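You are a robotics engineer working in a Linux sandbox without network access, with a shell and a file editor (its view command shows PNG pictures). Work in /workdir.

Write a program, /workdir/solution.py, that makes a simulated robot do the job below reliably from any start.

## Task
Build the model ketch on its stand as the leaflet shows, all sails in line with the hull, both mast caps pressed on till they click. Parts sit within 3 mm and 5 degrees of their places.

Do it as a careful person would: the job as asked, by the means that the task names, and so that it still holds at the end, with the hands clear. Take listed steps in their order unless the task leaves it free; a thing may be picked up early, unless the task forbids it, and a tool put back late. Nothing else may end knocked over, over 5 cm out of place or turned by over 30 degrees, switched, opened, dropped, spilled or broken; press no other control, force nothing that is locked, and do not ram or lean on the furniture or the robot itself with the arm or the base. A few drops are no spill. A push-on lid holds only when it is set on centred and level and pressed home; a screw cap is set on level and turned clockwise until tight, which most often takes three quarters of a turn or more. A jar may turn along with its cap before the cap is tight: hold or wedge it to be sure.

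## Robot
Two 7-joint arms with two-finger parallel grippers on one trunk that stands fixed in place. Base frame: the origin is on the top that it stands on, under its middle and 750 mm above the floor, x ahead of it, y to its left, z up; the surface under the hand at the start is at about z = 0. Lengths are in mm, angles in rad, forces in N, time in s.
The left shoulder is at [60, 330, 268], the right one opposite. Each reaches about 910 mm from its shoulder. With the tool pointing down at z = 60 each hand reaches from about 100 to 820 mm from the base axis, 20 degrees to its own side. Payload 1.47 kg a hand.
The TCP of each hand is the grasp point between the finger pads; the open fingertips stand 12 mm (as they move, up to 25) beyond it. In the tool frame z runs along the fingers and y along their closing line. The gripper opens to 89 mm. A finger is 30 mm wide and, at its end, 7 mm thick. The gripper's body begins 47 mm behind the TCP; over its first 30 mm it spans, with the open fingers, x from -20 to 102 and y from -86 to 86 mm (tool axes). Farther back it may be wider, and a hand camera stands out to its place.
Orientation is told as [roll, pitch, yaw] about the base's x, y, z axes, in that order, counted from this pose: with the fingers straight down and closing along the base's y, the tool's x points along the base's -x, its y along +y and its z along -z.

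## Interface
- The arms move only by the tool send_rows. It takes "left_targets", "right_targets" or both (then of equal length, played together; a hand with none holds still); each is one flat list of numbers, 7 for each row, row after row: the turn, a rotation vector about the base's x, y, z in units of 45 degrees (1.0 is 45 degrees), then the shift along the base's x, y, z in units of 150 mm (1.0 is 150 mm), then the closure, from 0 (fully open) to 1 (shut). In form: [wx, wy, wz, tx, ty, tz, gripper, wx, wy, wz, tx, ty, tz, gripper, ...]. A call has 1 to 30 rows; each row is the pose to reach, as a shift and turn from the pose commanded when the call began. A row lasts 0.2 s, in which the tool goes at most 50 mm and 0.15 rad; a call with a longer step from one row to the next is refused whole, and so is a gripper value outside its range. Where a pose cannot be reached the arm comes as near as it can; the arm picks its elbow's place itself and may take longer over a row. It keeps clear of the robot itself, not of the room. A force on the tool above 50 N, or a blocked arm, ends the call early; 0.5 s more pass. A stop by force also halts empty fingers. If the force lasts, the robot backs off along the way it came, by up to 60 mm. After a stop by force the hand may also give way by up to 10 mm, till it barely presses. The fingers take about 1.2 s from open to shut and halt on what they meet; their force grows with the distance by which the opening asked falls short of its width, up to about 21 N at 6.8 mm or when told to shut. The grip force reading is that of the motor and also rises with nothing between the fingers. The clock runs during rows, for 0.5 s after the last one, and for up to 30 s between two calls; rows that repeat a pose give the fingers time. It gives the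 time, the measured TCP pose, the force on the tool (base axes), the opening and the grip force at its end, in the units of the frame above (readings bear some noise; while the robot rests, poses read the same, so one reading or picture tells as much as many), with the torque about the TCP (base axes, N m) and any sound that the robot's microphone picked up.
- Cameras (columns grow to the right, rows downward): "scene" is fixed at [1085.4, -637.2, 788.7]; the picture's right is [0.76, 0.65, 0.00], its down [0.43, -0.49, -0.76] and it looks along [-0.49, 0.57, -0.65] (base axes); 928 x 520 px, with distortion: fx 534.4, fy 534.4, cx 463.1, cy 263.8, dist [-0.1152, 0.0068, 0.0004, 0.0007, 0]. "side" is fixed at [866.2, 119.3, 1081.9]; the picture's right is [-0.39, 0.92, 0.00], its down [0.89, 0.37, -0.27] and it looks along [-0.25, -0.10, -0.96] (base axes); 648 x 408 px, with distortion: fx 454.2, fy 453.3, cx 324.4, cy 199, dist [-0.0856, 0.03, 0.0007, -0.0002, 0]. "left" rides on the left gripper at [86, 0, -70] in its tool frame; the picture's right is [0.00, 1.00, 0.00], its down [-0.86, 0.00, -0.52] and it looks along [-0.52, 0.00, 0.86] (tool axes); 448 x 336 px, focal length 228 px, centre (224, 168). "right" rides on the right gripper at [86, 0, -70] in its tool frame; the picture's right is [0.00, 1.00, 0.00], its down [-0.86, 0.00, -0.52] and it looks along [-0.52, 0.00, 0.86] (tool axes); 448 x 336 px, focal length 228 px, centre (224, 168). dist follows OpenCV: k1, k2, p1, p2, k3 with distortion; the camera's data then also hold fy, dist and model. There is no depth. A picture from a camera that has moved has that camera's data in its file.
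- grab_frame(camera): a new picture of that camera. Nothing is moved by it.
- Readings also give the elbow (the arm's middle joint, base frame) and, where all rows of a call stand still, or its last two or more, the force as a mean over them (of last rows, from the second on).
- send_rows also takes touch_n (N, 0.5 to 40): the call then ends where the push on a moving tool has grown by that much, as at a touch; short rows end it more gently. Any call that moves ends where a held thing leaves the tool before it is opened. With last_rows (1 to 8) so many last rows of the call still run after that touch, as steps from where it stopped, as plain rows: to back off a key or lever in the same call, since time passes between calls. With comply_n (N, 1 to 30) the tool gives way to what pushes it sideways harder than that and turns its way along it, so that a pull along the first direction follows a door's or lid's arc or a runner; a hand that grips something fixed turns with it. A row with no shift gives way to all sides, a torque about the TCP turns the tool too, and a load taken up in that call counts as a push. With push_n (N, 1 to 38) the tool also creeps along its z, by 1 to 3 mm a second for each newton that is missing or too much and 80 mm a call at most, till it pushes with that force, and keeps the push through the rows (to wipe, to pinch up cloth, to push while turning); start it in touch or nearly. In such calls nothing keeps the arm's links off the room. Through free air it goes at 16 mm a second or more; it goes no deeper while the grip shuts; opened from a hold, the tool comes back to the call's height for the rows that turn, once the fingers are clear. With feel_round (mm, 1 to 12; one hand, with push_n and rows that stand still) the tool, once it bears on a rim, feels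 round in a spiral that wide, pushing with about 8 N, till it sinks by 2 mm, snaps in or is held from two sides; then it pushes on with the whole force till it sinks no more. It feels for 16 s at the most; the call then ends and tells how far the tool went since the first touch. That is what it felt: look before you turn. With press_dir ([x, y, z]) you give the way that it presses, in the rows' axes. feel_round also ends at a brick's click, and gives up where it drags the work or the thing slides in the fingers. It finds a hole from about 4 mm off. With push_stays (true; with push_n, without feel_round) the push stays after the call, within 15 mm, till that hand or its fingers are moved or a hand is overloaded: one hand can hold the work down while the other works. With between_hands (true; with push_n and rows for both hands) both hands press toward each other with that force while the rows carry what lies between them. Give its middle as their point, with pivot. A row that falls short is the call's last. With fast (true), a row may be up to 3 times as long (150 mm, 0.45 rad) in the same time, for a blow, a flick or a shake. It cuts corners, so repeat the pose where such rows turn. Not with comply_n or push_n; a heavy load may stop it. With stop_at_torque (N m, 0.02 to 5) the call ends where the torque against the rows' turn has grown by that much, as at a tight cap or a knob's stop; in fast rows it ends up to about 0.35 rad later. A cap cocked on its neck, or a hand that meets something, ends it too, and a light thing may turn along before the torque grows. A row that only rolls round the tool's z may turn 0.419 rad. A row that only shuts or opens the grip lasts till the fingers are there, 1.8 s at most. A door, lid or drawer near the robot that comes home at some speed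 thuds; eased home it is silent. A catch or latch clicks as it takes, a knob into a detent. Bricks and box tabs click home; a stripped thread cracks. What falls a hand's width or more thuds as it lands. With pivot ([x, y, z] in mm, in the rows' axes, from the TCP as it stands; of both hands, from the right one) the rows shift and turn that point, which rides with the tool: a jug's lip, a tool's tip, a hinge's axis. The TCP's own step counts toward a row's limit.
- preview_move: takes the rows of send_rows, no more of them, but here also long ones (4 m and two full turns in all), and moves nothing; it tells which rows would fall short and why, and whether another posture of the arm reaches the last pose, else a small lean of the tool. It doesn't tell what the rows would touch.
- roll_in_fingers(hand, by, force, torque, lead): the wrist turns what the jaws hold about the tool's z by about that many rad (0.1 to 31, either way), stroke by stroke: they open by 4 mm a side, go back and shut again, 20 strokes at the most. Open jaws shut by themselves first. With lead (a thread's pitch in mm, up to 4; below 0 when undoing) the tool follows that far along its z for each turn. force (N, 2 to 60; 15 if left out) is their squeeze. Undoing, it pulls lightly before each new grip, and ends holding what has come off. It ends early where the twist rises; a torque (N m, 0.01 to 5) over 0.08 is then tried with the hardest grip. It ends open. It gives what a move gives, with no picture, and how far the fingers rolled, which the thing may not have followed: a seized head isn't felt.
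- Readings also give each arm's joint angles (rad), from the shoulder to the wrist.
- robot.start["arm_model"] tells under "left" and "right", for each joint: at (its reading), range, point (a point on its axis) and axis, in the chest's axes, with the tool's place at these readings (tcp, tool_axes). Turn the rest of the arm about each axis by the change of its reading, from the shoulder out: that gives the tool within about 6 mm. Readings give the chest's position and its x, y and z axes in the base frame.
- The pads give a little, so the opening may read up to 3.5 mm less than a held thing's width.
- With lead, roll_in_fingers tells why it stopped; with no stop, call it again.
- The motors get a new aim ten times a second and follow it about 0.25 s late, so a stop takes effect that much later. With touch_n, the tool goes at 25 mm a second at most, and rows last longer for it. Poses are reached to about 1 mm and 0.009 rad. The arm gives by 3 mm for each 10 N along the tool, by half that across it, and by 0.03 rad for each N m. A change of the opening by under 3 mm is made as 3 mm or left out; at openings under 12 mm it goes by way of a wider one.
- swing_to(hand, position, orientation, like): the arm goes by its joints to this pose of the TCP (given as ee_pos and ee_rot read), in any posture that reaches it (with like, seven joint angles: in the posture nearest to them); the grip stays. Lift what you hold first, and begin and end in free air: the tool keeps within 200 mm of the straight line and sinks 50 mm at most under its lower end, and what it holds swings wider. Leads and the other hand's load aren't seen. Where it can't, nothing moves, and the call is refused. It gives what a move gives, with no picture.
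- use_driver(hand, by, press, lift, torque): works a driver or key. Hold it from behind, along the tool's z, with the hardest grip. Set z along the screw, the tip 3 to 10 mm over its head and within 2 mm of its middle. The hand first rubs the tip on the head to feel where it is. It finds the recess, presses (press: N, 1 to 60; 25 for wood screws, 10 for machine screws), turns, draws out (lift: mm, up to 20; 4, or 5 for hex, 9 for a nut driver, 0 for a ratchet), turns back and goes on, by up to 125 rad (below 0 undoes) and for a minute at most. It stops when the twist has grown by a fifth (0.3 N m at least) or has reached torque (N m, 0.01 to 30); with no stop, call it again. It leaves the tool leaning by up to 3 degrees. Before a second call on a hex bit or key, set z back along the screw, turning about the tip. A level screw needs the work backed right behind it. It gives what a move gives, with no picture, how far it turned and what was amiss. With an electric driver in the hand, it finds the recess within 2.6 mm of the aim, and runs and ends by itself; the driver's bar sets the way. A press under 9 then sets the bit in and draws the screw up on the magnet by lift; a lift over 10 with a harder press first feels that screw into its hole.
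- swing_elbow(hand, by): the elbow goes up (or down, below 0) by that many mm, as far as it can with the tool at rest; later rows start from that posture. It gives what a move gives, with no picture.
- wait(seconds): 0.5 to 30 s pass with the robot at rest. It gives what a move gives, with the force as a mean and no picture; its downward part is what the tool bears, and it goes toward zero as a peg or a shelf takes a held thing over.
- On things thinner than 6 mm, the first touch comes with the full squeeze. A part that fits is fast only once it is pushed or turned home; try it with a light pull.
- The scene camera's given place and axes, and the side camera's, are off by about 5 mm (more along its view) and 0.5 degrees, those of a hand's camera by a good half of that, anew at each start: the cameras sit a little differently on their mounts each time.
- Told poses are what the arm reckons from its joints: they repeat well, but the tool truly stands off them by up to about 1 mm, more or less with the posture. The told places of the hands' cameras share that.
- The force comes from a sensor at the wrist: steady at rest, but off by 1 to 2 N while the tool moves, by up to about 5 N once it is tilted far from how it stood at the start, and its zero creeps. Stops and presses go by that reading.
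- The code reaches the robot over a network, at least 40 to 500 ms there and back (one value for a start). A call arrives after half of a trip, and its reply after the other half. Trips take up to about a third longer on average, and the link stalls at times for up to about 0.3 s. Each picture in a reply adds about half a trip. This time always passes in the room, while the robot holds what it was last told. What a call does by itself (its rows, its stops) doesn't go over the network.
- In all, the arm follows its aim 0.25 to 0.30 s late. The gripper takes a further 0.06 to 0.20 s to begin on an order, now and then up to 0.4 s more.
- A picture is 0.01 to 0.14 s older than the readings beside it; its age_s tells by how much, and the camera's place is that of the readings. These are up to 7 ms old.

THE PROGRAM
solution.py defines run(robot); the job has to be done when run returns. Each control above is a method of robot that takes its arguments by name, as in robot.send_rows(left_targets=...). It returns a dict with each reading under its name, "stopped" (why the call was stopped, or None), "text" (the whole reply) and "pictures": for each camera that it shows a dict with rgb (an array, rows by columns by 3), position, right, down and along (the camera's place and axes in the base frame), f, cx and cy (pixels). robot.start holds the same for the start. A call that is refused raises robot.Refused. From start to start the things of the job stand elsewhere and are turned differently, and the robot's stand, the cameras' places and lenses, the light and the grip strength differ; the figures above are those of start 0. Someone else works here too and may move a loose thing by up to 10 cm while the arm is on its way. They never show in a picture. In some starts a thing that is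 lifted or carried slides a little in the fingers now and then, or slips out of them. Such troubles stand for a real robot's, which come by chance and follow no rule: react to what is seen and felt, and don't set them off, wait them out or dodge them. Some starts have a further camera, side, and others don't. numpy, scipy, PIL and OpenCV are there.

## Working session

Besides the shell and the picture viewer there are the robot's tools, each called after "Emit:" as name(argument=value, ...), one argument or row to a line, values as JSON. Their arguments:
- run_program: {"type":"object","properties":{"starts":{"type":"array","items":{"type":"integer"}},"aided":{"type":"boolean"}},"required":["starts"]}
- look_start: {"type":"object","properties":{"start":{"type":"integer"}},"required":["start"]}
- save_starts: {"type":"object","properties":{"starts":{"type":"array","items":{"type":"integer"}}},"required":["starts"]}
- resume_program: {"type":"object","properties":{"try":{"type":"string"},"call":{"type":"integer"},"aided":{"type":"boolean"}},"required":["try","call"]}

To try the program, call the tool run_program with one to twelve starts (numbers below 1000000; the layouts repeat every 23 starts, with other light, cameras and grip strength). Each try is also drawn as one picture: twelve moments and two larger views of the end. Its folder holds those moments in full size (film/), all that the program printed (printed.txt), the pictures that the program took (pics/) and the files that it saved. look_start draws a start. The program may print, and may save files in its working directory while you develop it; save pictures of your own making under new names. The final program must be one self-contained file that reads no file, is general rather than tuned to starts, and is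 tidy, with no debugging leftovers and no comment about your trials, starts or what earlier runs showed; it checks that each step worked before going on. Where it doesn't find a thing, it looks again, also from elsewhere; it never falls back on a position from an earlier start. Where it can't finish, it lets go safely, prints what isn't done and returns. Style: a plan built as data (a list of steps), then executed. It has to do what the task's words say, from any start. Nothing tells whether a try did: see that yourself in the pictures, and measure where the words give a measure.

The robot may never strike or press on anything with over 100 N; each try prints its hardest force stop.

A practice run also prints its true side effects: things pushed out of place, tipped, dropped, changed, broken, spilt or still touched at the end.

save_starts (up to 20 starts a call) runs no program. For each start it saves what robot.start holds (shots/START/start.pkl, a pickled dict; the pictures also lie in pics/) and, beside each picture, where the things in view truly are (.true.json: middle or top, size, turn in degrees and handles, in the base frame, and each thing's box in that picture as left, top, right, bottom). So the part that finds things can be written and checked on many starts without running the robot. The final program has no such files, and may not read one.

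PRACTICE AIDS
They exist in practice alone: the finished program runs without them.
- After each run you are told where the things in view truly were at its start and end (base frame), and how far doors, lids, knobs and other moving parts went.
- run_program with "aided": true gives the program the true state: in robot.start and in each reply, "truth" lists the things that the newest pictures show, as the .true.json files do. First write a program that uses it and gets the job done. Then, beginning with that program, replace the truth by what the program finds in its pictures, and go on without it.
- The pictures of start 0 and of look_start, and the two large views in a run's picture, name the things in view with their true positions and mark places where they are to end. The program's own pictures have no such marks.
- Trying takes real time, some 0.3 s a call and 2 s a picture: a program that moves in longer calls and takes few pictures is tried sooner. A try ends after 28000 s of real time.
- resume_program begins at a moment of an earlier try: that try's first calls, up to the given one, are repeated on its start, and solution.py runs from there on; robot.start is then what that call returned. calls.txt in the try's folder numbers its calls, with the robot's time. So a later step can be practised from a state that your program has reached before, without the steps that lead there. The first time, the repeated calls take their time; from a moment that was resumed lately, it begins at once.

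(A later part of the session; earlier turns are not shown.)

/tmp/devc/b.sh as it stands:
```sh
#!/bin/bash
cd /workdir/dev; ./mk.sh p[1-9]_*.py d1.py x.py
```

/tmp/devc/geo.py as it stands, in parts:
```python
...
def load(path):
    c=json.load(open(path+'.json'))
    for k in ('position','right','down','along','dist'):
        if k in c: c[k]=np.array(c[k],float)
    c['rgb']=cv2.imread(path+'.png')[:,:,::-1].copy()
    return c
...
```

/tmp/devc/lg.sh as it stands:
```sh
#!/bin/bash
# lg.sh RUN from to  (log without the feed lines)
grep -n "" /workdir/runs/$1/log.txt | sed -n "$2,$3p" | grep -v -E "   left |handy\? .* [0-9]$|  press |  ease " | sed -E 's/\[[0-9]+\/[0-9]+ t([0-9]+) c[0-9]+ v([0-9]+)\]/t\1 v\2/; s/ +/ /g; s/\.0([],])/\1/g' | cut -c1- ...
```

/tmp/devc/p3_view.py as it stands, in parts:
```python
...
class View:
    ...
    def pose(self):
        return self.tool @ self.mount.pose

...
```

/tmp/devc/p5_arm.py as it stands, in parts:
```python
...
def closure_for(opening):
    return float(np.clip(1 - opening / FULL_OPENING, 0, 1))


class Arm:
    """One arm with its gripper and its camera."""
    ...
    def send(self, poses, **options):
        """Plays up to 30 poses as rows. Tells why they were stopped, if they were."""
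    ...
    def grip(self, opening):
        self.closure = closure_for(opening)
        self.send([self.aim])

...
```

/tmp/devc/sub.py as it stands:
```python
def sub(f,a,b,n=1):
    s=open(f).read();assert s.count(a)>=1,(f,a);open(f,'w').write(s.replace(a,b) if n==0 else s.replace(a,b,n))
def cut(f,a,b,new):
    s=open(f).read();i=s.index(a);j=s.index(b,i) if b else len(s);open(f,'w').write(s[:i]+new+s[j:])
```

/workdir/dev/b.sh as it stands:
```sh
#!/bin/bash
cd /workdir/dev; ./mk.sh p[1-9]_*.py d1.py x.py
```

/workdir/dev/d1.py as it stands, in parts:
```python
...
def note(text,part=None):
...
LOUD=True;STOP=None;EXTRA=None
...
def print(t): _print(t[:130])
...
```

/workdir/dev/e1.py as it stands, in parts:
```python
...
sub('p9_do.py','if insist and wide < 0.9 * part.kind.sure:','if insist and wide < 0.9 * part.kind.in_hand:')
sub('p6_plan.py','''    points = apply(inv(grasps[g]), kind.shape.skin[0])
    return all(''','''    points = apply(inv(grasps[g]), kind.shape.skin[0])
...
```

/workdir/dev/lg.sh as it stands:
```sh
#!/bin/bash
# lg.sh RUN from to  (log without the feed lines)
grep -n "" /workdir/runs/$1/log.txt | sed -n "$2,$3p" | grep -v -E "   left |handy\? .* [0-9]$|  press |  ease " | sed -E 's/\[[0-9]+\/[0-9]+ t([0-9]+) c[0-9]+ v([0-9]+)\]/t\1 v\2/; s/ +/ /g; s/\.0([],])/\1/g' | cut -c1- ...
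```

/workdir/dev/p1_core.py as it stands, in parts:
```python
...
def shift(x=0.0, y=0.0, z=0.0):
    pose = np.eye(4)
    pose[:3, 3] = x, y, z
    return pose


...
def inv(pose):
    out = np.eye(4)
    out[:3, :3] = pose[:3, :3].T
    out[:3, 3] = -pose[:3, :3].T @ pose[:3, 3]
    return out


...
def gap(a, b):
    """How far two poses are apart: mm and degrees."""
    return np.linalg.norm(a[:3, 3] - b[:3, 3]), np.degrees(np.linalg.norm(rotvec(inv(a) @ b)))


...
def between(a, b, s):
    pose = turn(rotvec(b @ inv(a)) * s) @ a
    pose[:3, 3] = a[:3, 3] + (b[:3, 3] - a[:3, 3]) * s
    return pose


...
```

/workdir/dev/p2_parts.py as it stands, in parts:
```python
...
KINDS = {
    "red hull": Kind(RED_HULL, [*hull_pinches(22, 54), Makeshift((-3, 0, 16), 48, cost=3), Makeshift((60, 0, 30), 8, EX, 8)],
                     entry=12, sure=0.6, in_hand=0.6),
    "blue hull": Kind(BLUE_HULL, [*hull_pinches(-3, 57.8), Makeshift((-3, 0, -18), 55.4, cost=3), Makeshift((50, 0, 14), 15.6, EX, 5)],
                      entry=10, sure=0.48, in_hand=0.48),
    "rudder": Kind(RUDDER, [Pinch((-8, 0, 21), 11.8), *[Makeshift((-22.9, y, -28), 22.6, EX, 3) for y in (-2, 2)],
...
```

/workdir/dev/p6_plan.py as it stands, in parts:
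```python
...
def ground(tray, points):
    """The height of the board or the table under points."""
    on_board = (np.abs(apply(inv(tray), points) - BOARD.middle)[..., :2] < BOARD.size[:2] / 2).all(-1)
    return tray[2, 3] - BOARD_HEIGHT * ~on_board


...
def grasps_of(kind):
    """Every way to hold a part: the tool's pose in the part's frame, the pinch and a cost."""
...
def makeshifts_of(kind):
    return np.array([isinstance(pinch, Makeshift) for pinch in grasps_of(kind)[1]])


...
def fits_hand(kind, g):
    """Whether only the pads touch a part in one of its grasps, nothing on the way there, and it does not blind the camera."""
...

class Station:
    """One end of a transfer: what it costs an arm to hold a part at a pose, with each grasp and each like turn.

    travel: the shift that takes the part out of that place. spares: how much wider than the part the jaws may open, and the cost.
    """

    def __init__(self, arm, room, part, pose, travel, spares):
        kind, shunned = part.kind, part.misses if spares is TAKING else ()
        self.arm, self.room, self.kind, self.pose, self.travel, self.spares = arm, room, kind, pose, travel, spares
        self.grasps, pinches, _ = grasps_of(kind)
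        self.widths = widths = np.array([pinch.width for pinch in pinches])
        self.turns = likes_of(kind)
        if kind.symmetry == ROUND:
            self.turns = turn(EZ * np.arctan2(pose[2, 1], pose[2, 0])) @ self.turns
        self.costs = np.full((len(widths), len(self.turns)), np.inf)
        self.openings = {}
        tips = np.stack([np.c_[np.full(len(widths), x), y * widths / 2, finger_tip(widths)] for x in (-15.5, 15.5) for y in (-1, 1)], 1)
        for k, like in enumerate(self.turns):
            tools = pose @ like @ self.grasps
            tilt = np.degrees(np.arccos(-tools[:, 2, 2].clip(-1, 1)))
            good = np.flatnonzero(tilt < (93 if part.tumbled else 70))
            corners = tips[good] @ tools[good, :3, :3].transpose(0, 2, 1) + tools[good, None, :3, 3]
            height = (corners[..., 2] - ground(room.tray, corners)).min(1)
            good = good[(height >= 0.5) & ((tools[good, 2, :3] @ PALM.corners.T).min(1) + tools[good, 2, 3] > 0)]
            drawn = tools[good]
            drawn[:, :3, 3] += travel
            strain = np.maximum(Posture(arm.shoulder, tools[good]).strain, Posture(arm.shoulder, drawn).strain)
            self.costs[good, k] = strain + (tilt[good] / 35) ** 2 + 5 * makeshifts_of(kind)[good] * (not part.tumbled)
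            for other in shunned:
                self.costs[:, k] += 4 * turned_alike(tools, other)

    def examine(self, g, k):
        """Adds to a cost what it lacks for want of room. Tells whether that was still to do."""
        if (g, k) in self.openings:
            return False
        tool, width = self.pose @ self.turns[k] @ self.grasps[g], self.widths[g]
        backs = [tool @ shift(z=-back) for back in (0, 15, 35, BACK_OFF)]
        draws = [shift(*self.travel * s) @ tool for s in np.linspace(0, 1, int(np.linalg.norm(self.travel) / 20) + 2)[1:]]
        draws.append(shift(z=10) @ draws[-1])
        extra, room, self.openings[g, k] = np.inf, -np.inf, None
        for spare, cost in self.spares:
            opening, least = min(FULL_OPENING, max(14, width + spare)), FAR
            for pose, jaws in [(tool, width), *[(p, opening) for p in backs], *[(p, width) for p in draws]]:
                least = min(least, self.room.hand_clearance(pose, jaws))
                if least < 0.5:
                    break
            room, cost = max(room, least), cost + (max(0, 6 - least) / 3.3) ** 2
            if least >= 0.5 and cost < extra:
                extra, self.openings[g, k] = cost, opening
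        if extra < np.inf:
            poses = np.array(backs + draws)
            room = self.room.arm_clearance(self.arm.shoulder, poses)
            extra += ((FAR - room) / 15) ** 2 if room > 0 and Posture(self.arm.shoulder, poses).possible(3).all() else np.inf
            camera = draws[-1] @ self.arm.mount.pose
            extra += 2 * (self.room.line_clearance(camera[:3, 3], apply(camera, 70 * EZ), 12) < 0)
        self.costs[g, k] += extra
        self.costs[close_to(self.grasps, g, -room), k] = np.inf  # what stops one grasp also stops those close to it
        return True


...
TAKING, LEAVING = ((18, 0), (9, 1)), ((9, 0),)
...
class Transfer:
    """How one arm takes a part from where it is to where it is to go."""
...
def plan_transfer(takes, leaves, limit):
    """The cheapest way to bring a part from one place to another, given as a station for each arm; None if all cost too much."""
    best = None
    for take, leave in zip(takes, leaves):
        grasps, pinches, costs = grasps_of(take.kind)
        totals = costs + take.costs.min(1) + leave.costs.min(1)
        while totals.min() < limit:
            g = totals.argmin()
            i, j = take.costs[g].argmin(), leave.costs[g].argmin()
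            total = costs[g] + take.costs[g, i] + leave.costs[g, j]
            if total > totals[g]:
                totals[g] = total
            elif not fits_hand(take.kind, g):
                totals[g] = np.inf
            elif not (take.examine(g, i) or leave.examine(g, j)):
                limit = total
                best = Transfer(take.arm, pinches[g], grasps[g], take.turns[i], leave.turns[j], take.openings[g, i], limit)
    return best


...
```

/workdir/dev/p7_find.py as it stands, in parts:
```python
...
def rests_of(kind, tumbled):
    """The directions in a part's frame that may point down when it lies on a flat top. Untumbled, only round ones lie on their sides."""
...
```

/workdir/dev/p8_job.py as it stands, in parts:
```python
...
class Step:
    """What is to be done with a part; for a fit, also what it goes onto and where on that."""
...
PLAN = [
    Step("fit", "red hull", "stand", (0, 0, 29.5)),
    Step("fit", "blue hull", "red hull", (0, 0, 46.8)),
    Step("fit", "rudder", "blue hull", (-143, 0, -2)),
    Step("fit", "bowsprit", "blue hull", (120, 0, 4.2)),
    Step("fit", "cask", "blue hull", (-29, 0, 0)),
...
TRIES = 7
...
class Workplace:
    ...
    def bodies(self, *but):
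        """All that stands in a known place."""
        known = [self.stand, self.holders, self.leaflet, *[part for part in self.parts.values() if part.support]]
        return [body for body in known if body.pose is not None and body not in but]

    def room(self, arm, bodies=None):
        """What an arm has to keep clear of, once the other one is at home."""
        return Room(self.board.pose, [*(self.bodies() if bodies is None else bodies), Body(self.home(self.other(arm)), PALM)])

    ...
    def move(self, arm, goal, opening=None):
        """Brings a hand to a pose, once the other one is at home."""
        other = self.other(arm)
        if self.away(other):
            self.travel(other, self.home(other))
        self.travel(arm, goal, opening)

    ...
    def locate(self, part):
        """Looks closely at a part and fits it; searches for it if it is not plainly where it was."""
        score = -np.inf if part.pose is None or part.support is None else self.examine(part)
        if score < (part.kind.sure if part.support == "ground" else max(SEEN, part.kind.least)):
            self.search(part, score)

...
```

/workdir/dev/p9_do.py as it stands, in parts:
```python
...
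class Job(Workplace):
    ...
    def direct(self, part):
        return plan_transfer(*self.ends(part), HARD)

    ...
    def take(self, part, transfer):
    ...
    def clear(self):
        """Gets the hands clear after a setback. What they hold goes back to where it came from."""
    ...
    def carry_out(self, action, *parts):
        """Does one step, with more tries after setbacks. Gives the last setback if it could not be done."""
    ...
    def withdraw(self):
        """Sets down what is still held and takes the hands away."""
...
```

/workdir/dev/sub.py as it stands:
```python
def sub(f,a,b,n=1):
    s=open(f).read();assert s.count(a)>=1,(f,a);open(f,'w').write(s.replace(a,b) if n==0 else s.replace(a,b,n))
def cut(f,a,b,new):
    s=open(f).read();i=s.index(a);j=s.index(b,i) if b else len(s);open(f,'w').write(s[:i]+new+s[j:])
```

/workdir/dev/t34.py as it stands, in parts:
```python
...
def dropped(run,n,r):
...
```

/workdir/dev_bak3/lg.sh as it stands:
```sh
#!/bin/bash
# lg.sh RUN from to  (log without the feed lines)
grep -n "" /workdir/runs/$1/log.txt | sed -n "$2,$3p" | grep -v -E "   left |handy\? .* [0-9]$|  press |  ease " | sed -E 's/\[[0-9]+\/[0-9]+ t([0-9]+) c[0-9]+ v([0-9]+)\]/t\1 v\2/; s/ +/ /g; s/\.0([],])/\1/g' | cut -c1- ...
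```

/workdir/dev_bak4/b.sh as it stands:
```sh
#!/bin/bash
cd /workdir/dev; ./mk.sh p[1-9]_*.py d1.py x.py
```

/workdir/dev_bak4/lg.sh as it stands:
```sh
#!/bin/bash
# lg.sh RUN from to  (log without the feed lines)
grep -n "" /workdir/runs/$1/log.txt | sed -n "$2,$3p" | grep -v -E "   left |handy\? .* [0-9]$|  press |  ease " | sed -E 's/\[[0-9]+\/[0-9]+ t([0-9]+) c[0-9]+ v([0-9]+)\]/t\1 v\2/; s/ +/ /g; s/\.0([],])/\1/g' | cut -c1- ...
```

```bash
cd /workdir/dev; cat > e3.py <<'E'
from sub import sub,cut
sub('p6_plan.py','''        self.openings = {}
''','''        self.openings, self.advances = {}, np.zeros(self.costs.shape, np.float32)
''')
sub('p6_plan.py','''            height = (corners[..., 2] - ground(room.tray, corners)).min(1)
''','''            height = (corners[..., 2] - ground(room.tray, corners)).min(1)
            self.advances[good, k] = tightness(height)
''')
sub('p6_plan.py','self.costs[good, k] = strain + (tilt[good] / 35) ** 2 + 5 * makeshifts_of(kind)[good] * (not part.tumbled)','self.costs[good, k] = strain + (tilt[good] / 35) ** 2 + self.advances[good, k] + 5 * makeshifts_of(kind)[good] * (not part.tumbled)')
sub('p6_plan.py','cost + (max(0, 6 - least) / 3.3) ** 2','cost + tightness(least)')
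sub('p6_plan.py','self.costs[g, k] += extra\n','self.costs[g, k] += max(0, extra - self.advances[g, k])\n')
sub('p6_plan.py','class Station:','''def tightness(clearance):
    return (np.maximum(0, 6 - clearance) / 3.3) ** 2


class Station:''')
cut('p6_plan.py','            total = costs[g] + take.costs[g, i] + leave.costs[g, j]\n','    return best','''            if costs[g] + take.costs[g, i] + leave.costs[g, j] <= totals[g]:
                if not fits_hand(take.kind, g):
                    totals[g] = np.inf
                    continue
                take.examine(g, i)
                if np.isfinite(take.costs[g, i]):
                    leave.examine(g, j)
                total = costs[g] + take.costs[g, i] + leave.costs[g, j]
                if total < limit:
                    best = Transfer(take.arm, pinches[g], grasps[g], take.turns[i], leave.turns[j], take.openings[g, i], total)
                    limit = 0.9 * total - 0.2
            totals[g] = costs[g] + take.costs[g].min() + leave.costs[g].min()
''')
sub('p6_plan.py','"""The cheapest way to bring a part','"""About the cheapest way to bring a part')
E
python e3.py;  timeout 400 python -m cProfile -o prof.out t34.py 0,1 'main cap' 1 2; python -c "
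import pstats;pstats.Stats('prof.out').sort_stats('cumtime').print_stats(16)" | grep -E "p[0-9]_|ncalls" | sed 's#/workdir/dev/##'
```

```text
main cap [ 0.7  0.7 -0. ] 13>24 d5(60s)
main cap [ 0.  0. -1.] d10(5s)
main cap [0. 0. 1.] 10>123 d14(121s)
   ncalls  tottime  percall  cumtime  percall filename:lineno(function)
        3    0.002    0.001  179.220   59.740 p9_do.py:68(make_handy)
        2    0.030    0.015  145.980   72.990 p9_do.py:43(stopover)
       45    0.566    0.013  138.292    3.073 p6_plan.py:278(plan_transfer)
    68169    2.259    0.000  135.929    0.002 p6_plan.py:227(examine)
   221263    0.697    0.000   88.186    0.000 p6_plan.py:39(hand_clearance)
    41129   13.202    0.000   52.352    0.001 p5_arm.py:21(__init__)
       53    0.009    0.000   49.563    0.935 p9_do.py:17(stations)
      106   10.177    0.096   49.343    0.466 p6_plan.py:201(__init__)
   229557    4.942    0.000   42.546    0.000 p6_plan.py:56(hand_distance)
        8    0.001    0.000   42.047    5.256 p9_do.py:37(direct)
   435077   14.536    0.000   37.200    0.000 p1_core.py:231(distance)
   221263   27.952    0.000   31.214    0.000 p6_plan.py:26(near)
    18468    0.181    0.000   28.908    0.002 p6_plan.py:43(arm_clearance)
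```

```bash
cd /workdir/dev; cat > t55.py <<'E'
import sys;sys.argv=[sys.argv[0],'0,1','main cap','1','2']
from t34 import *
import collections
C=collections.defaultdict(list);_e=Station.examine
def ex(s,g,k):
    b=s.costs[g,k];r=_e(s,g,k)
    if r: C[id(s),s.spares is TAKING,tuple(s.pose[:3,3].round()),s.arm.side].append((b,s.costs[g,k]-b,isinstance(grasps_of(s.kind)[1][g],Makeshift),g))
    return r
Station.examine=ex
job,p=dropped('1','main cap',rests_of(KINDS['main cap'],True)[2])
t0=time.time();print(job.direct(p),time.time()-t0)
for k,v in C.items():
    v=np.array(v);print(k[1:],len(v),'inf',np.isinf(v[:,1]).mean().round(2),np.percentile(v[:,0],(5,50,95)),np.percentile(v[:,1].clip(max=99),(5,50,95)),len(set(v[:,3])))
E
python t55.py
```

```text
None 2.699819803237915
```

```bash
cd /workdir/dev; sed -i 's/^t0=time.time();print(job.direct(p),time.time()-t0)/t0=time.time();print(job.stopover(p,HARD)[0],time.time()-t0)/' t55.py; sed -i 's/^    v=np.array(v);print/    v=np.array(v)\n    if len(v)>300: print/' t55.py; python t55.py | sed 's/np.float64//g'
```

```text
20.29543034358779 50.7234046459198
(False, ((550.0), (-15.0), (271.0)), 'left') 4843 inf 0.27 [0.04 0.26 7.04] [ 0.64  2.56 99.  ] 488
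(False, ((550.0), (-15.0), (271.0)), 'right') 3702 inf 0.31 [0.   0.21 1.02] [ 0.83  2.56 99.  ] 284
```

```bash
cd /workdir/dev; cat mk.sh; cat > xdrop.py <<'E'
# forced drops
DROPS={};dice=np.random.default_rng();TRIES=4;LOUD=False;LOST=9
_tr=Arm.travel
def travel(self,poses):
    p=self.held
    if not(p and DROPS.get(p.name,-1)>=0): return _tr(self,poses)
    last=self.pose
    for n,q in enumerate(poses):
        DROPS[p.name]-=gap(last,q)[0];last=q
        if DROPS[p.name]<0:
            if n: _tr(self,poses[:n])
            self.held=None;self.closure=closure_for(self.opening+8);self.send([self.aim,self.aim,between(self.aim,q,min(1,20/max(1,gap(self.aim,q)[0]),5/max(1,gap(self.aim,q)[1])))]);self.held=p
            note('DROP %s from %s'%(p.name,self.pose[:3,3].round()));self.grip(0);return
    return _tr(self,poses)
Arm.travel=travel
def play(job,steps,drops):
    for s in steps:
        note('== %s %s'%(s.action,s.part))
        if s.part in drops and s.action=='fit': DROPS[s.part]=dice.uniform(*drops[s.part])
        t=job.carry_out(s.action,job.parts[s.part]);DROPS.clear()
        if t:
            print('FAILED %s: %s'%(s.part,t));note('FAILED %s'%s.part)
            if 'hull' in s.part or 'mast' in s.part: break
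            with suppress(Setback): job.clear()
            if any(a.held for a in job.arms): break
            job.parts[s.part].handy=True
E
cat xdrop.py > x.py; cat >> x.py <<'E'
def _run(robot):
    names=[('topsail','foresail'),('small sail','foresail'),('large sail','topsail')][int(robot.start['left_ee_pos'][0]*10)%3]
    PLAN[:]=[s for s in PLAN if s.action=='fit' and s.part not in names]+[Step('fit',n,'stand',KINDS[n].holder[:3,3]) for n in names]
    job=Job(robot);job.carry_out('get_ready')
    for p in job.parts.values(): p.handy=True
    job.foreseen=lambda part: job.bodies(part)
    for n in names:
        p=job.parts[n];p.seat=inv(job.stand.pose)@job.board.pose@p.kind.holder
        try:
            job.locate(p);t=job.direct(p);job.take(p,t);a=t.arm;DROPS[n]=60
            job.move(a,shift(dice.uniform(-30,80),-np.sign(a.pose[1,3]-job.board.pose[1,3])*dice.uniform(20,90),60)@a.pose)
        except Setback as e: note('test '+str(e));job.clear()
        play(job,[Step('fit',n)],{});p.built=False;p.handy=True
    job.withdraw()
E
./b.sh
```

```text
#!/bin/bash
cd /workdir/dev; cat "$@" > ../solution.py; python3 -m py_compile ../solution.py
```

```bash
cd /workdir; python - <<'E'
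import pickle,glob
for s in sorted(int(d.split('/')[-1]) for d in glob.glob('shots/*') if d.split('/')[-1].isdigit()):
    r=pickle.load(open('shots/%d/start.pkl'%s,'rb'));print(s,int(r['left_ee_pos'][0]*10)%3,end=' | ')
E
```

```text
0 2 | 1 1 | 2 0 | 3 1 | 4 0 | 5 1 | 6 0 | 7 1 | 8 1 | 9 0 | 10 0 | 11 2 | 12 0 | 14 1 | 15 2 | 16 2 | 17 1 | 18 1 | 19 1 | 20 1 | 21 2 | 22 2 | 23 0 | 24 0 | 28 2 | 29 2 | 32 2 | 33 1 | 55 2 | 
```

Emit:
run_program(
  starts=[2,3,0,6],
  aided=true,
)

```text
start 2: the program ran to its end; ended at 875 s after 436 calls; force stops 0; side effects: none; picture: runs/034_start2/film.png
truly, at the start (base frame, mm): red lower hull middle [675.0, -380.0, 28.0], turned 90.0 degrees; blue upper hull middle [713.0, 96.0, 34.0], turned -90.0 degrees; rudder middle [600.0, -502.0, 49.0], turned 90.0 degrees; bowsprit middle [600.0, 159.0, 25.0], turned -89.0 degrees; deck cabin middle [547.0, -444.0, 25.0], turned 115.0 degrees; lifebuoy middle [558.0, -351.0, 15.0], turned -149.0 degrees; water cask middle [599.0, 18.0, 21.0], turned -69.0 degrees; dinghy middle [551.0, -22.0, 19.0], turned -78.0 degrees; fore hatch middle [628.0, -69.0, 18.0], turned 2.0 degrees; long mast middle [525.0, 245.0, 109.0], turned 90.0 degrees; short mast middle [525.0, -545.0, 71.0], turned 90.0 degrees; large sail middle [410.0, -446.0, 75.0], turned 90.0 degrees; topsail middle [410.0, 206.0, 42.0], turned 90.0 degrees; small sail middle [495.0, -449.0, 63.0], turned 90.0 degrees; foresail middle [490.0, 138.0, 84.0], turned 90.0 degrees; mast cap middle [598.0, 269.0, 18.0], turned 29.0 degrees
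truly, at the end (base frame, mm): red lower hull middle [675.0, -379.0, 28.0], turned 90.0 degrees; blue upper hull middle [713.0, 96.0, 34.0], turned -90.0 degrees; rudder middle [600.0, -502.0, 49.0], turned 90.0 degrees; bowsprit middle [600.0, 160.0, 25.0], turned -89.0 degrees; deck cabin middle [547.0, -444.0, 25.0], turned 115.0 degrees; lifebuoy middle [558.0, -351.0, 15.0], turned -149.0 degrees; water cask middle [599.0, 18.0, 21.0], turned -69.0 degrees; dinghy middle [551.0, -22.0, 19.0], turned -78.0 degrees; fore hatch middle [628.0, -69.0, 18.0], turned 2.0 degrees; long mast middle [525.0, 245.0, 109.0], turned 90.0 degrees; short mast middle [525.0, -545.0, 71.0], turned 90.0 degrees; large sail middle [410.0, -446.0, 75.0], turned 90.0 degrees; topsail middle [410.0, 206.0, 41.0], turned 90.0 degrees; small sail middle [495.0, -449.0, 62.0], turned 90.0 degrees; foresail middle [490.0, 139.0, 84.0], turned 90.0 degrees; mast cap middle [597.0, 269.0, 18.0], turned 29.0 degrees

start 3: the program ran to its end; ended at 933 s after 547 calls; force stops 0; side effects: none; picture: runs/034_start3/film.png
truly, at the start (base frame, mm): red lower hull middle [725.0, -380.0, 28.0], turned 90.0 degrees; blue upper hull middle [760.0, 197.0, 34.0], turned 88.0 degrees; rudder middle [650.0, -502.0, 49.0], turned 90.0 degrees; bowsprit middle [650.0, 159.0, 25.0], turned -92.0 degrees; deck cabin middle [604.0, -370.0, 25.0], turned -78.0 degrees; lifebuoy middle [722.0, -202.0, 15.0], turned 163.0 degrees; water cask middle [756.0, -64.0, 21.0], turned 1.0 degrees; dinghy middle [761.0, -136.0, 19.0], turned 165.0 degrees; fore hatch middle [675.0, -154.0, 18.0], turned -110.0 degrees; long mast middle [575.0, 245.0, 109.0], turned 90.0 degrees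; short mast middle [575.0, -545.0, 71.0], turned 90.0 degrees; large sail middle [460.0, -446.0, 75.0], turned 90.0 degrees; topsail middle [460.0, 206.0, 42.0], turned 90.0 degrees; small sail middle [545.0, -449.0, 63.0], turned 90.0 degrees; foresail middle [540.0, 138.0, 84.0], turned 90.0 degrees; mast cap middle [689.0, 51.0, 18.0], turned -27.0 degrees
truly, at the end (base frame, mm): red lower hull middle [725.0, -380.0, 28.0], turned 90.0 degrees; blue upper hull middle [760.0, 197.0, 34.0], turned 88.0 degrees; rudder middle [650.0, -502.0, 49.0], turned 90.0 degrees; bowsprit middle [650.0, 159.0, 25.0], turned -93.0 degrees; deck cabin middle [604.0, -370.0, 25.0], turned -78.0 degrees; lifebuoy middle [722.0, -202.0, 15.0], turned 163.0 degrees; water cask middle [756.0, -64.0, 21.0], turned 1.0 degrees; dinghy middle [761.0, -136.0, 19.0], turned 165.0 degrees; fore hatch middle [675.0, -154.0, 18.0], turned -110.0 degrees; long mast middle [575.0, 245.0, 109.0], turned 90.0 degrees; short mast middle [575.0, -545.0, 71.0], turned 90.0 degrees; large sail middle [460.0, -446.0, 75.0], turned 90.0 degrees; topsail middle [460.0, 206.0, 41.0], turned 90.0 degrees; small sail middle [605.0, -403.0, 28.0], turned 87.0 degrees; foresail middle [540.0, 136.0, 85.0], turned 90.0 degrees; mast cap middle [689.0, 51.0, 18.0], turned -27.0 degrees
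FAILED small sail: the stand is not where it was

start 0: the program ran to its end; ended at 795 s after 410 calls; force stops 0; side effects: none; picture: runs/034_start0/film.png
truly, at the start (base frame, mm): red lower hull middle [675.0, -280.0, 28.0], turned 90.0 degrees; blue upper hull middle [706.0, 162.0, 34.0], turned 100.0 degrees; rudder middle [600.0, -402.0, 49.0], turned 90.0 degrees; bowsprit middle [600.0, 259.0, 25.0], turned -90.0 degrees; deck cabin middle [590.0, -490.0, 15.0], turned 164.0 degrees; lifebuoy middle [646.0, -59.0, 15.0], turned -24.0 degrees; water cask middle [595.0, -200.0, 21.0], turned -97.0 degrees; dinghy middle [542.0, 157.0, 19.0], turned -85.0 degrees; fore hatch middle [581.0, -249.0, 18.0], turned 116.0 degrees; long mast middle [525.0, 345.0, 109.0], turned 90.0 degrees; short mast middle [525.0, -445.0, 71.0], turned 90.0 degrees; large sail middle [410.0, -346.0, 75.0], turned 90.0 degrees; topsail middle [410.0, 306.0, 42.0], turned 90.0 degrees; small sail middle [495.0, -349.0, 63.0], turned 90.0 degrees; foresail middle [490.0, 238.0, 84.0], turned 90.0 degrees; mast cap middle [708.0, -43.0, 18.0], turned -34.0 degrees
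truly, at the end (base frame, mm): red lower hull middle [675.0, -280.0, 28.0], turned 90.0 degrees; blue upper hull middle [706.0, 162.0, 34.0], turned 100.0 degrees; rudder middle [600.0, -402.0, 49.0], turned 90.0 degrees; bowsprit middle [600.0, 260.0, 25.0], turned -90.0 degrees; deck cabin middle [590.0, -490.0, 15.0], turned 164.0 degrees; lifebuoy middle [646.0, -59.0, 15.0], turned -24.0 degrees; water cask middle [595.0, -200.0, 21.0], turned -97.0 degrees; dinghy middle [542.0, 157.0, 19.0], turned -85.0 degrees; fore hatch middle [581.0, -249.0, 18.0], turned 116.0 degrees; long mast middle [525.0, 345.0, 109.0], turned 90.0 degrees; short mast middle [525.0, -445.0, 71.0], turned 90.0 degrees; large sail middle [410.0, -346.0, 75.0], turned 90.0 degrees; topsail middle [407.0, 306.0, 42.0], turned 85.0 degrees; small sail middle [495.0, -349.0, 62.0], turned 90.0 degrees; foresail middle [490.0, 239.0, 84.0], turned 90.0 degrees; mast cap middle [708.0, -43.0, 18.0], turned -34.0 degrees

start 6: the program ran to its end; ended at 1027 s after 590 calls; force stops 0; side effects: none; picture: runs/034_start6/film.png
truly, at the start (base frame, mm): red lower hull middle [625.0, -330.0, 28.0], turned 90.0 degrees; blue upper hull middle [659.0, 64.0, 34.0], turned -89.0 degrees; rudder middle [550.0, -452.0, 49.0], turned 90.0 degrees; bowsprit middle [550.0, 209.0, 25.0], turned -87.0 degrees; deck cabin middle [437.0, -512.0, 25.0], turned 92.0 degrees; lifebuoy middle [481.0, -263.0, 15.0], turned 64.0 degrees; water cask middle [694.0, -272.0, 8.0], turned -92.0 degrees; dinghy middle [684.0, -155.0, 15.0], turned 1.0 degrees; fore hatch middle [538.0, -120.0, 18.0], turned -167.0 degrees; long mast middle [475.0, 295.0, 109.0], turned 90.0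 degrees; short mast middle [475.0, -495.0, 71.0], turned 90.0 degrees; large sail middle [360.0, -396.0, 75.0], turned 90.0 degrees; topsail middle [360.0, 256.0, 42.0], turned 90.0 degrees; small sail middle [445.0, -399.0, 63.0], turned 90.0 degrees; foresail middle [440.0, 188.0, 84.0], turned 90.0 degrees; mast cap middle [571.0, -50.0, 18.0], turned 148.0 degrees
truly, at the end (base frame, mm): red lower hull middle [625.0, -330.0, 28.0], turned 90.0 degrees; blue upper hull middle [659.0, 63.0, 34.0], turned -89.0 degrees; rudder middle [550.0, -452.0, 49.0], turned 90.0 degrees; bowsprit middle [550.0, 209.0, 25.0], turned -88.0 degrees; deck cabin middle [437.0, -512.0, 25.0], turned 92.0 degrees; lifebuoy middle [481.0, -263.0, 15.0], turned 64.0 degrees; water cask middle [694.0, -272.0, 8.0], turned -92.0 degrees; dinghy middle [684.0, -155.0, 15.0], turned 0.0 degrees; fore hatch middle [538.0, -120.0, 18.0], turned -167.0 degrees; long mast middle [475.0, 295.0, 109.0], turned 90.0 degrees; short mast middle [475.0, -495.0, 71.0], turned 90.0 degrees; large sail middle [360.0, -396.0, 75.0], turned 90.0 degrees; topsail middle [378.0, 253.0, 15.0], turned 50.0 degrees; small sail middle [445.0, -399.0, 62.0], turned 90.0 degrees; foresail middle [440.0, 187.0, 85.0], turned 90.0 degrees; mast cap middle [571.0, -50.0, 18.0], turned 148.0 degrees
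FAILED topsail: the stand is not where it was
```

```bash
cd /workdir/dev; ./lg.sh 034_start2 18 120 150
```

```text
18:t257 v20 take topsail left cost 2.1 tilt 8 grasp [-1.7 0. 63.8] z [ 0.13 0. -0.99] x [-0.99 0. -0.13] open 31.6
19:t274 v21 hover 0.74 at [409.8 205.8 42.5] hd 90.1 tilt 0.5 TRUE [410, 206, 42] 90.0 1
20:t282 v22 gripped 13.6 force [-0.3 0.1 0. ]
21:t288 v24 held [0.73 0.75] gain [-0. -0.] opening 13.6 moved [-0.3 0.3 0.2] [-0.2 0. 0.2] force [-0.2 -0.1 -0.2]
22:t292 v24 DROP topsail from [396. 199. 190.]
23:t293 v24 test the topsail slipped out
24:t313 v26 review stand 0.63 [0.4 0. ]
25:t313 v26 == fit topsail
26:t362 v30 search topsail 4 views perch 0 [0.65, 0.58, 0.58, 0.58, 0.34, 0.22, 0.18]
27:t396 v32 propped 0.58
28:t396 v32 lead 0.62 0.26
29:t396 v32 examined topsail ground 2 views 0.63 (0.65) at [387. 189.8 15.9] hd 123.1 tilt 102.2 TRUE [387, 190, 15] 123.0 103
30:t396 v32 handy? topsail None
31:t396 v32 stopovers [101, 101, 101, 101, 101, 101, 101, 102] enough 107
32:t417 v34 propped 0.59
33:t417 v34 lead 0.63 0.24
34:t417 v34 examined topsail ground 2 views 0.63 (0.66) at [386.8 190. 15.8] hd 123.1 tilt 102.1 TRUE [387, 190, 15] 123.0 103
35:t417 v34 take topsail right cost 10.0 tilt 12 grasp [ 5. -16.1 31.5] z [ 0. 1. -0.] x [1. 0. 0.] open 72.0
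36:t441 v35 hover 0.66 at [386.8 189.8 15.9] hd 123.0 tilt 102.2 TRUE [387, 190, 15] 123.0 103
37:t452 v36 gripped 63.1 force [-0.2 -0.6 2.6]
38:t457 v38 held [0.54 0.57] gain [0. 0.] opening 63.1 moved [ 0.1 0.5 -0.1] [-0.4 0.1 -0.4] force [ 0.1 0.3 -0.1]
39:t457 v38 hand over topsail to left at [417. -13. 417.] cost 9.1 grasp [-68.4 -0. 47.5] z [ 0.13 0. -0.99]
40:t467 v39 held [0.69 0.58] gain [0.01 0.01] opening 63.1 moved [-0. 0.5 -0.1] [-0.5 -0. -0.4] force [ 0.9 0.6 -0.5]
41:t480 v40 hover 0.44 at [372.3 -1.4 437.5] hd 14.9 tilt 44.8 TRUE [372, -1, 438] 15.0 45
42:t488 v41 gripped 2.8 force [ 0.5 -0.5 -0.6]
43:t495 v43 held [0.62 0.29] gain [ 0. -0.01] opening 2.8 moved [ 0.4 0.1 -0.7] [-0.3 0.5 0.2] force [ 0.7 -0.3 -0.5]
44:t511 v44 held [0.72 0.29] gain [ 0.01 -0.01] opening 2.8 moved [ 0.5 0.1 -0.9] [-0.3 0.3 0.1] force [ 0.1 -0.2 -0.1]
45:t514 v45 held [0.71 0.29] gain [ 0. -0.02] opening 2.8 moved [ 0.6 0.1 -0.8] [-0.3 0.4 0.1] force [0.1 0.4 0. ]
46:t519 v46 held [0.72 0.29] gain [ 0. -0.02] opening 2.8 moved [ 0.6 0.1 -0.9] [-0.3 0.4 0.1] force [ 0.2 -0.4 -0.4]
60:t545 v46 fed True short -1.3 rel [ 0.1 0.3 -0.7]
61:t566 v48 seat 0.63 0.57 0.57 moved [-0.5 -0.7 -0.1] [0. 0. 0.1]
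62:t566 v48 examined topsail seat 2 views 0.73 (0.73) at [410.1 206.2 41.8] hd 90.1 tilt 0.8 TRUE [410, 206, 41] 90.0 1
63:t566 v48 error topsail [ 0.9 0.2 -0.3] 0.8 [ 0.1 -0.8 0.1]
64:t580 v50 examined foresail holder 2 views 0.57 (0.57) at [489.9 137.9 85.1] hd 89.9 tilt 2.6 TRUE [490, 139, 84] 90.0 3
65:t580 v50 take foresail left cost 0.0 tilt 3 grasp [ -5. 0. 108.5] z [ 0. 0. -1.] x [-1. 0. 0.] open 21
66:t592 v51 hover 0.70 at [490. 138.2 85.1] hd 90.1 tilt 2.8 TRUE [490, 139, 84] 90.0 3
67:t600 v52 gripped 2.8 force [ 0.3 -0.5 0.4]
68:t605 v54 held [0.76 0.72] gain [0.06 0.05] opening 2.8 moved [ 0.9 -0. -0.3] [-0.1 0. -0. ] force [-0.4 -0.4 -0.1]
69:t609 v54 DROP foresail from [493. 67. 193.]
70:t611 v54 test the foresail slipped out
71:t634 v56 review stand 0.63 [0.6 0.1]
72:t634 v56 == fit foresail
73:t678 v58 seat 0.62 0.64 0.64 moved [-0.4 -1. -0.1] [-0. -0. 0.1]
74:t678 v58 examined foresail seat 2 views 0.36 (0.37) at [492.4 131.7 81.1] hd 89.3 tilt 5.8 TRUE [491, 121, 82] 90.0 6
75:t693 v60 examined foresail holder 2 views 0.22 (0.22) at [491.6 134.8 85.7] hd 88.7 tilt 0.6 TRUE [491, 121, 82] 90.0 6
76:t706 v63 search foresail 3 views perch 0 [0.48, 0.48, 0.48, 0.31, 0.3, 0.25, 0.21]
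77:t731 v65 propped 0.48
78:t731 v65 lead 0.01 0.03
79:t731 v65 examined foresail ground 2 views 0.54 (0.55) at [491.6 121.5 82.5] hd 89.8 tilt 6.3 TRUE [491, 121, 82] 90.0 6
81:t749 v67 propped 0.52
82:t749 v67 lead 0.02 0.03
83:t749 v67 examined foresail ground 2 views 0.59 (0.59) at [491.3 121.8 82.3] hd 89.8 tilt 6.2 TRUE [491, 121, 82] 90.0 6
84:t749 v67 take foresail left cost 0.0 tilt 6 grasp [ -5. 0. 108.5] z [ 0. 0. -1.] x [-1. 0. 0.] open 21
85:t761 v68 hover 0.70 at [491.4 121.4 82.3] hd 89.8 tilt 6.3 TRUE [491, 121, 82] 90.0 6
86:t769 v69 gripped 2.8 force [ 0.6 0.5 -0.1]
87:t774 v71 held [0.75 0.74] gain [0.07 0.07] opening 2.8 moved [ 0.9 -0.1 -0.4] [-0.1 0.2 0. ] force [0.7 0.6 0. ]
88:t778 v72 held [0.76 0.74] gain [0.06 0.06] opening 2.8 moved [ 0.8 -0. -0.3] [-0.1 0.1 -0. ] force [ 0.8 0.2 -0.3]
89:t781 v73 held [0.75 0.73] gain [0.07 0.07] opening 2.8 moved [ 0.8 -0. -0.3] [-0.1 0.2 0. ] force [0.7 0.5 0. ]
90:t786 v74 held [0.75 0.74] gain [0.07 0.07] opening 2.8 moved [ 0.9 -0.1 -0.3] [-0.1 0.2 0. ] force [0.6 0.2 0.2]
91:t786 v74 seat 0.34 0.13 0.14 moved [-0.6 0. 0.1] [0.1 0. 0.1]
101:t803 v74 fed True short -0.7 rel [-1.8 -0.5 -0.7]
102:t821 v76 seat 0.57 0.58 0.58 moved [-0.3 -1. 0. ] [ 0. -0. -0.1]
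103:t821 v76 examined foresail seat 2 views 0.68 (0.69) at [490.7 138.2 85.2] hd 89.9 tilt 2.7 TRUE [490, 139, 84] 90.0 3
104:t821 v76 error foresail [ 0.7 -1. 0.1] 2.7 [ 0.1 2.7 -0.1]
105:t849 v78 review stand 0.64 [1.9 0.2]
106:t875 v78 END rss 521 MB
```

```bash
cd /workdir/dev; cat > lk.sh <<'E'
#!/bin/bash
# key lines only: lk.sh RUN from to
./lg.sh $1 ${2:-18} ${3:-9999} 400 | grep -v -E "held \[|gripped|  ?seat [0-9]|lead |propped |review |hover 0.[5-9]|error " | sed -E 's/ grasp \[.*//; s/^[0-9]+:t[0-9]+ //; s/([0-9])\.[0-9]([] ])/\1\2/g; s/examined/ex/; s/ views//' | cut -c1-${4:-140}
E
chmod +x lk.sh; ./lk.sh 034_start3; echo; ./lk.sh 034_start6
```

```text
v20 take small sail right cost 1 tilt 1
v24 DROP small sail from [ 577. -388. 221.]
v24 test the small sail slipped out
v26 == fit small sail
v28 SETBACK the stand is not where it was
v32 SETBACK the stand is not where it was
v36 SETBACK the stand is not where it was
v40 SETBACK the stand is not where it was
v40 FAILED small sail
v44 ex foresail holder 2 0.70 (0.71) at [540 138 86] hd 89 tilt 1 TRUE [540, 139, 84] 90 3
v44 take foresail left cost 0 tilt 2
v48 DROP foresail from [527. 64. 185.]
v48 == fit foresail
v48 SETBACK no view of the table
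v51 wide -0.01 0.19
v53 ex foresail holder 2 -0.02 (-0.00) at [540. 137 83] hd 90 tilt 2 TRUE [458, 62, 12] 93 90
v57 ex foresail holder 2 0.02 (0.04) at [540 135 86] hd 89 tilt 0 TRUE [458, 62, 12] 93 90
v61 search foresail 4 perch 0 [0.68, 0.45, 0.23, 0.23, 0.14, 0.13, 0.04]
v63 ex foresail ground 2 0.70 (0.74) at [458 62 13] hd 93 tilt 90 TRUE [458, 62, 12] 93 90
v63 handy? foresail None
v63 stopovers [107, 107, 108, 106, 106, 106, 107, 106, 106] enough 113
v65 ex foresail ground 2 0.69 (0.72) at [458 61 13] hd 93 tilt 90 TRUE [458, 62, 12] 93 90
v65 take foresail right cost 13 tilt 1
v69 hand over foresail to left at [404. -24. 405.] cost 0.0
v76 SETBACK the stand is not where it was
v81 ex foresail holder 2 0.70 (0.70) at [540 137 85] hd 90 tilt 0 TRUE [540, 137, 85] 90 1
v83 ex foresail holder 2 0.68 (0.70) at [540 137 85] hd 89 tilt 1 TRUE [540, 137, 85] 90 1
v83 take foresail left cost 0 tilt 1
v90 fed True short -0 rel [-0 -0 -0]
v94 END rss 512 MB

v20 take topsail left cost 2 tilt 8
v24 HEARD thud
v24 DROP topsail from [380. 269. 205.]
v24 test the topsail slipped out
v26 == fit topsail
v28 SETBACK the stand is not where it was
v32 SETBACK the stand is not where it was
v36 SETBACK the stand is not where it was
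v40 SETBACK the stand is not where it was
v40 FAILED topsail
v44 ex foresail holder 2 0.65 (0.67) at [440 188 85] hd 89 tilt 1 TRUE [440, 189, 84] 90 3
v44 take foresail left cost 0 tilt 2
v48 DROP foresail from [457. 112. 184.]
v48 == fit foresail
v48 SETBACK no view of the table
v51 wide -0.04 0.12
v53 ex foresail holder 2 -0.03 (-0.01) at [440 189 82] hd 90 tilt 1 TRUE [562, 21, 12] 19 90
v57 ex foresail holder 2 0.01 (0.03) at [441 185 86] hd 89 tilt 0 TRUE [562, 21, 12] 19 90
v60 search foresail 3 perch 0 [0.67, 0.4, 0.32, 0.28, 0.26, 0.21, 0.18]
v62 ex foresail ground 2 0.67 (0.71) at [562 22 13. ] hd 18 tilt 90 TRUE [562, 21, 12] 19 90
v62 handy? foresail None
v62 stopovers [106, 107, 107, 106, 106, 106, 106, 106, 106] enough 113
v64 ex foresail ground 2 0.67 (0.72) at [562 21 13] hd 18 tilt 90 TRUE [562, 21, 12] 19 90
v64 take foresail right cost 9 tilt 0
v66 SETBACK the grip missed the foresail
v70 ex foresail ground 2 0.66 (0.71) at [562 22 13] hd 19 tilt 90 TRUE [562, 22, 12] 19 90
v70 take foresail right cost 9 tilt 1
v71 hover 0.47 at [562. 21 13. ] hd 19 tilt 90 TRUE [562, 22, 12] 19 90
v74 hand over foresail to left at [400. -26. 404.] cost 0.0
v82 fed True short -0 rel [ 1 -1 -0]
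v84 SETBACK the foresail does not sit right
v90 END rss 486 MB
```

```bash
cd /workdir/dev; ./lk.sh 034_start0
```

```text
v19 take large sail right cost 0 tilt 1
v23 DROP large sail from [ 441. -255. 249.]
v23 test the large sail slipped out
v25 == fit large sail
v30 search large sail 5 perch 0 [0.64, 0.64, 0.31, 0.12, 0.1, 0.03, 0.01]
v32 ex large sail ground 2 0.67 (0.69) at [ 456 -280 56] hd 69 tilt 46 TRUE [456, -280, 54] 69 46
v34 ex large sail ground 2 0.71 (0.72) at [ 456 -279 55] hd 69 tilt 47 TRUE [456, -280, 54] 69 46
v34 take large sail right cost 2 tilt 46
v41 fed True short 1 rel [0 0 1]
v45 ex topsail holder 2 0.70 (0.70) at [409 306 41] hd 89 tilt 1 TRUE [410, 306, 41] 90 1
v45 take topsail left cost 2 tilt 1
v49 DROP topsail from [411. 303. 195.]
v49 test the topsail slipped out
v51 == fit topsail
v55 search topsail 4 perch 0 [0.66, 0.56, 0.56, 0.56, 0.31, 0.21, 0.18]
v58 ex topsail ground 3 0.65 (0.69) at [391 280 15] hd 110 tilt 98 TRUE [391, 280, 15] 110 99
v58 handy? topsail None
v58 stopovers [101, 102, 101, 104, 101, 100, 101, 101] enough 103
v61 ex topsail ground 3 0.64 (0.68) at [391 280 15] hd 110 tilt 98 TRUE [391, 280, 15] 110 99
v61 take topsail right cost 7 tilt 9
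v65 hand over topsail to left at [403. -21. 432.] cost 6.5
v73 fed True short -0 rel [-0 2. -0]
v77 END rss 522 MB
```

```bash
cd /workdir/dev; sed -i 's/|  ?seat \[0-9\]|/|v[0-9]+ seat [0-9]|/' lk.sh; ./lg.sh 034_start6 1 999 160 | awk '/v64 take/{f=1} f' | grep -v -E "lead|propped" | head -50
```

```text
62:t737 v64 take foresail right cost 9.9 tilt 0 grasp [-0. 23.5 2. ] z [ 0. -1. -0.] x [ 0. -0. 1.] open 34
63:t758 v65 hover 0.67 at [562.3 22. 13.4] hd 19.1 tilt 90.8 TRUE [562, 21, 12] 19.0 90
64:t765 v66 gripped 0.0 force [-0.2 0.1 1.5]
65:t766 v66 SETBACK the grip missed the foresail
66:t778 v68 review stand 0.59 [0.7 0.3]
69:t806 v70 examined foresail ground 2 views 0.66 (0.71) at [562.3 22.8 13.1] hd 19.2 tilt 90.5 TRUE [562, 22, 12] 19.0 90
70:t806 v70 take foresail right cost 9.4 tilt 1 grasp [-0. 23.5 2. ] z [ 0. -1. -0.] x [-0. 0. -1.] open 34
71:t816 v71 hover 0.47 at [562. 21.6 13. ] hd 19.1 tilt 90.5 TRUE [562, 22, 12] 19.0 90
72:t823 v72 gripped 13.9 force [0. 0.2 1. ]
73:t827 v74 held [0.51 0.45] gain [0.21 0.26] opening 13.9 moved [ 0.4 0. -0.2] [-0.5 -0.8 0.3] force [-0.5 -0.2 0. ]
74:t827 v74 hand over foresail to left at [400. -26. 404.] cost 0.0 grasp [ -5. 0. 108.5] z [ 0. 0. -1.]
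75:t840 v75 held [0.6 0.66] gain [ 0.05 -0.07] opening 13.9 moved [ 0.9 0.3 -0.2] [-0.3 -0.7 -0.1] force [ 0.3 0. -0.3]
76:t858 v76 hover 0.64 at [342. 10.8 446.8] hd -160.0 tilt 47.4 TRUE [341, 10, 446] -160.0 47
77:t865 v77 gripped 2.9 force [ 0. 0.6 -0.9]
78:t869 v79 held [0.62 0.64] gain [0.03 0.03] opening 2.9 moved [ 0.8 -0. -0.1] [-0.1 -1.7 -0. ] force [-0.2 0.7 -0.9]
79:t886 v80 held [0.81 0.54] gain [ 0.02 -0.01] opening 2.9 moved [0.5 0.9 0.1] [-0.1 -1.4 -0.6] force [ 0. 0.4 -0.6]
80:t888 v81 held [0.8 0.54] gain [ 0.01 -0. ] opening 2.9 moved [0.5 0.8 0.1] [-0.1 -1.4 -0.6] force [ 0.1 0.5 -0.7]
81:t892 v82 held [0.78 0.55] gain [ 0.03 -0.01] opening 2.9 moved [0.5 0.7 0.1] [-0.1 -1.4 -0.5] force [ 0. 0.4 -0.6]
92:t908 v82 fed True short -0.6 rel [ 1.7 -1.3 -0.6]
93:t920 v84 seat 0.55 0.55 0.55 moved [ 0.9 -1.3 0.2] [ 0.1 -0. -0.2]
94:t920 v84 examined foresail seat 2 views 0.67 (0.68) at [440.2 187.8 85.3] hd 89.7 tilt 1.6 TRUE [440, 187, 85] 90.0 2
95:t920 v84 error foresail [ 2.3 -0.5 -0.8] 1.8 [ 0.1 1.7 -0.5]
96:t920 v84 SETBACK the foresail does not sit right
97:t945 v86 review stand 0.70 [1.7 0.2]
98:t980 v88 seat 0.55 0.55 0.56 moved [ 0.8 -0.3 0.4] [ 0.1 0. -0.2]
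99:t980 v88 examined foresail seat 2 views 0.70 (0.71) at [440.7 187.4 86.3] hd 89.6 tilt 1.2 TRUE [440, 187, 85] 90.0 2
100:t980 v88 error foresail [1. 0.4 0.2] 1.3 [-0. 1.3 -0.3]
101:t1003 v90 review stand 0.66 [0.6 0.2]
102:t1027 v90 END rss 486 MB
```

```bash
cd /workdir/dev; sed -i 's/closure_for(self.opening+8);self.send(\[self.aim,self.aim,/closure_for(self.opening+12);self.send([self.aim,self.aim,self.aim,self.aim,/' xdrop.py; cat xdrop.py > xs.py; cat >> xs.py <<'E'
def _run(robot):
    job=Job(robot);job.carry_out('get_ready')
    skip=('rudder','bowsprit','cask','hatch','dinghy','cabin','lifebuoy')
    job.parts={**{n:p for n,p in job.parts.items() if n not in skip},**{n:job.parts[n] for n in skip}}
    for n in skip: job.parts[n].handy=True
    drops={n:(0,220) for n in ('small sail','large sail','topsail','foresail',dice.choice(['short mast','long mast']),dice.choice(['main cap','mizzen cap']))}
    play(job,[s for s in PLAN if s.part not in skip],drops)
    job.withdraw()
E
cat xdrop.py > xp.py; cat >> xp.py <<'E'
def _run(robot):
    job=Job(robot);job.carry_out('get_ready')
    todo=('red hull','blue hull','rudder','bowsprit','cask','hatch','dinghy','cabin','lifebuoy')
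    for n,p in job.parts.items(): p.handy=n not in todo
    drops={n:(0,200) for n in todo[2:]+(dice.choice(todo[:2]),)}
    play(job,[s for s in PLAN if s.part in todo and s.action=='fit'],drops)
    job.withdraw()
E
cp xs.py x.py; ./b.sh
```

```text
(no output)
```

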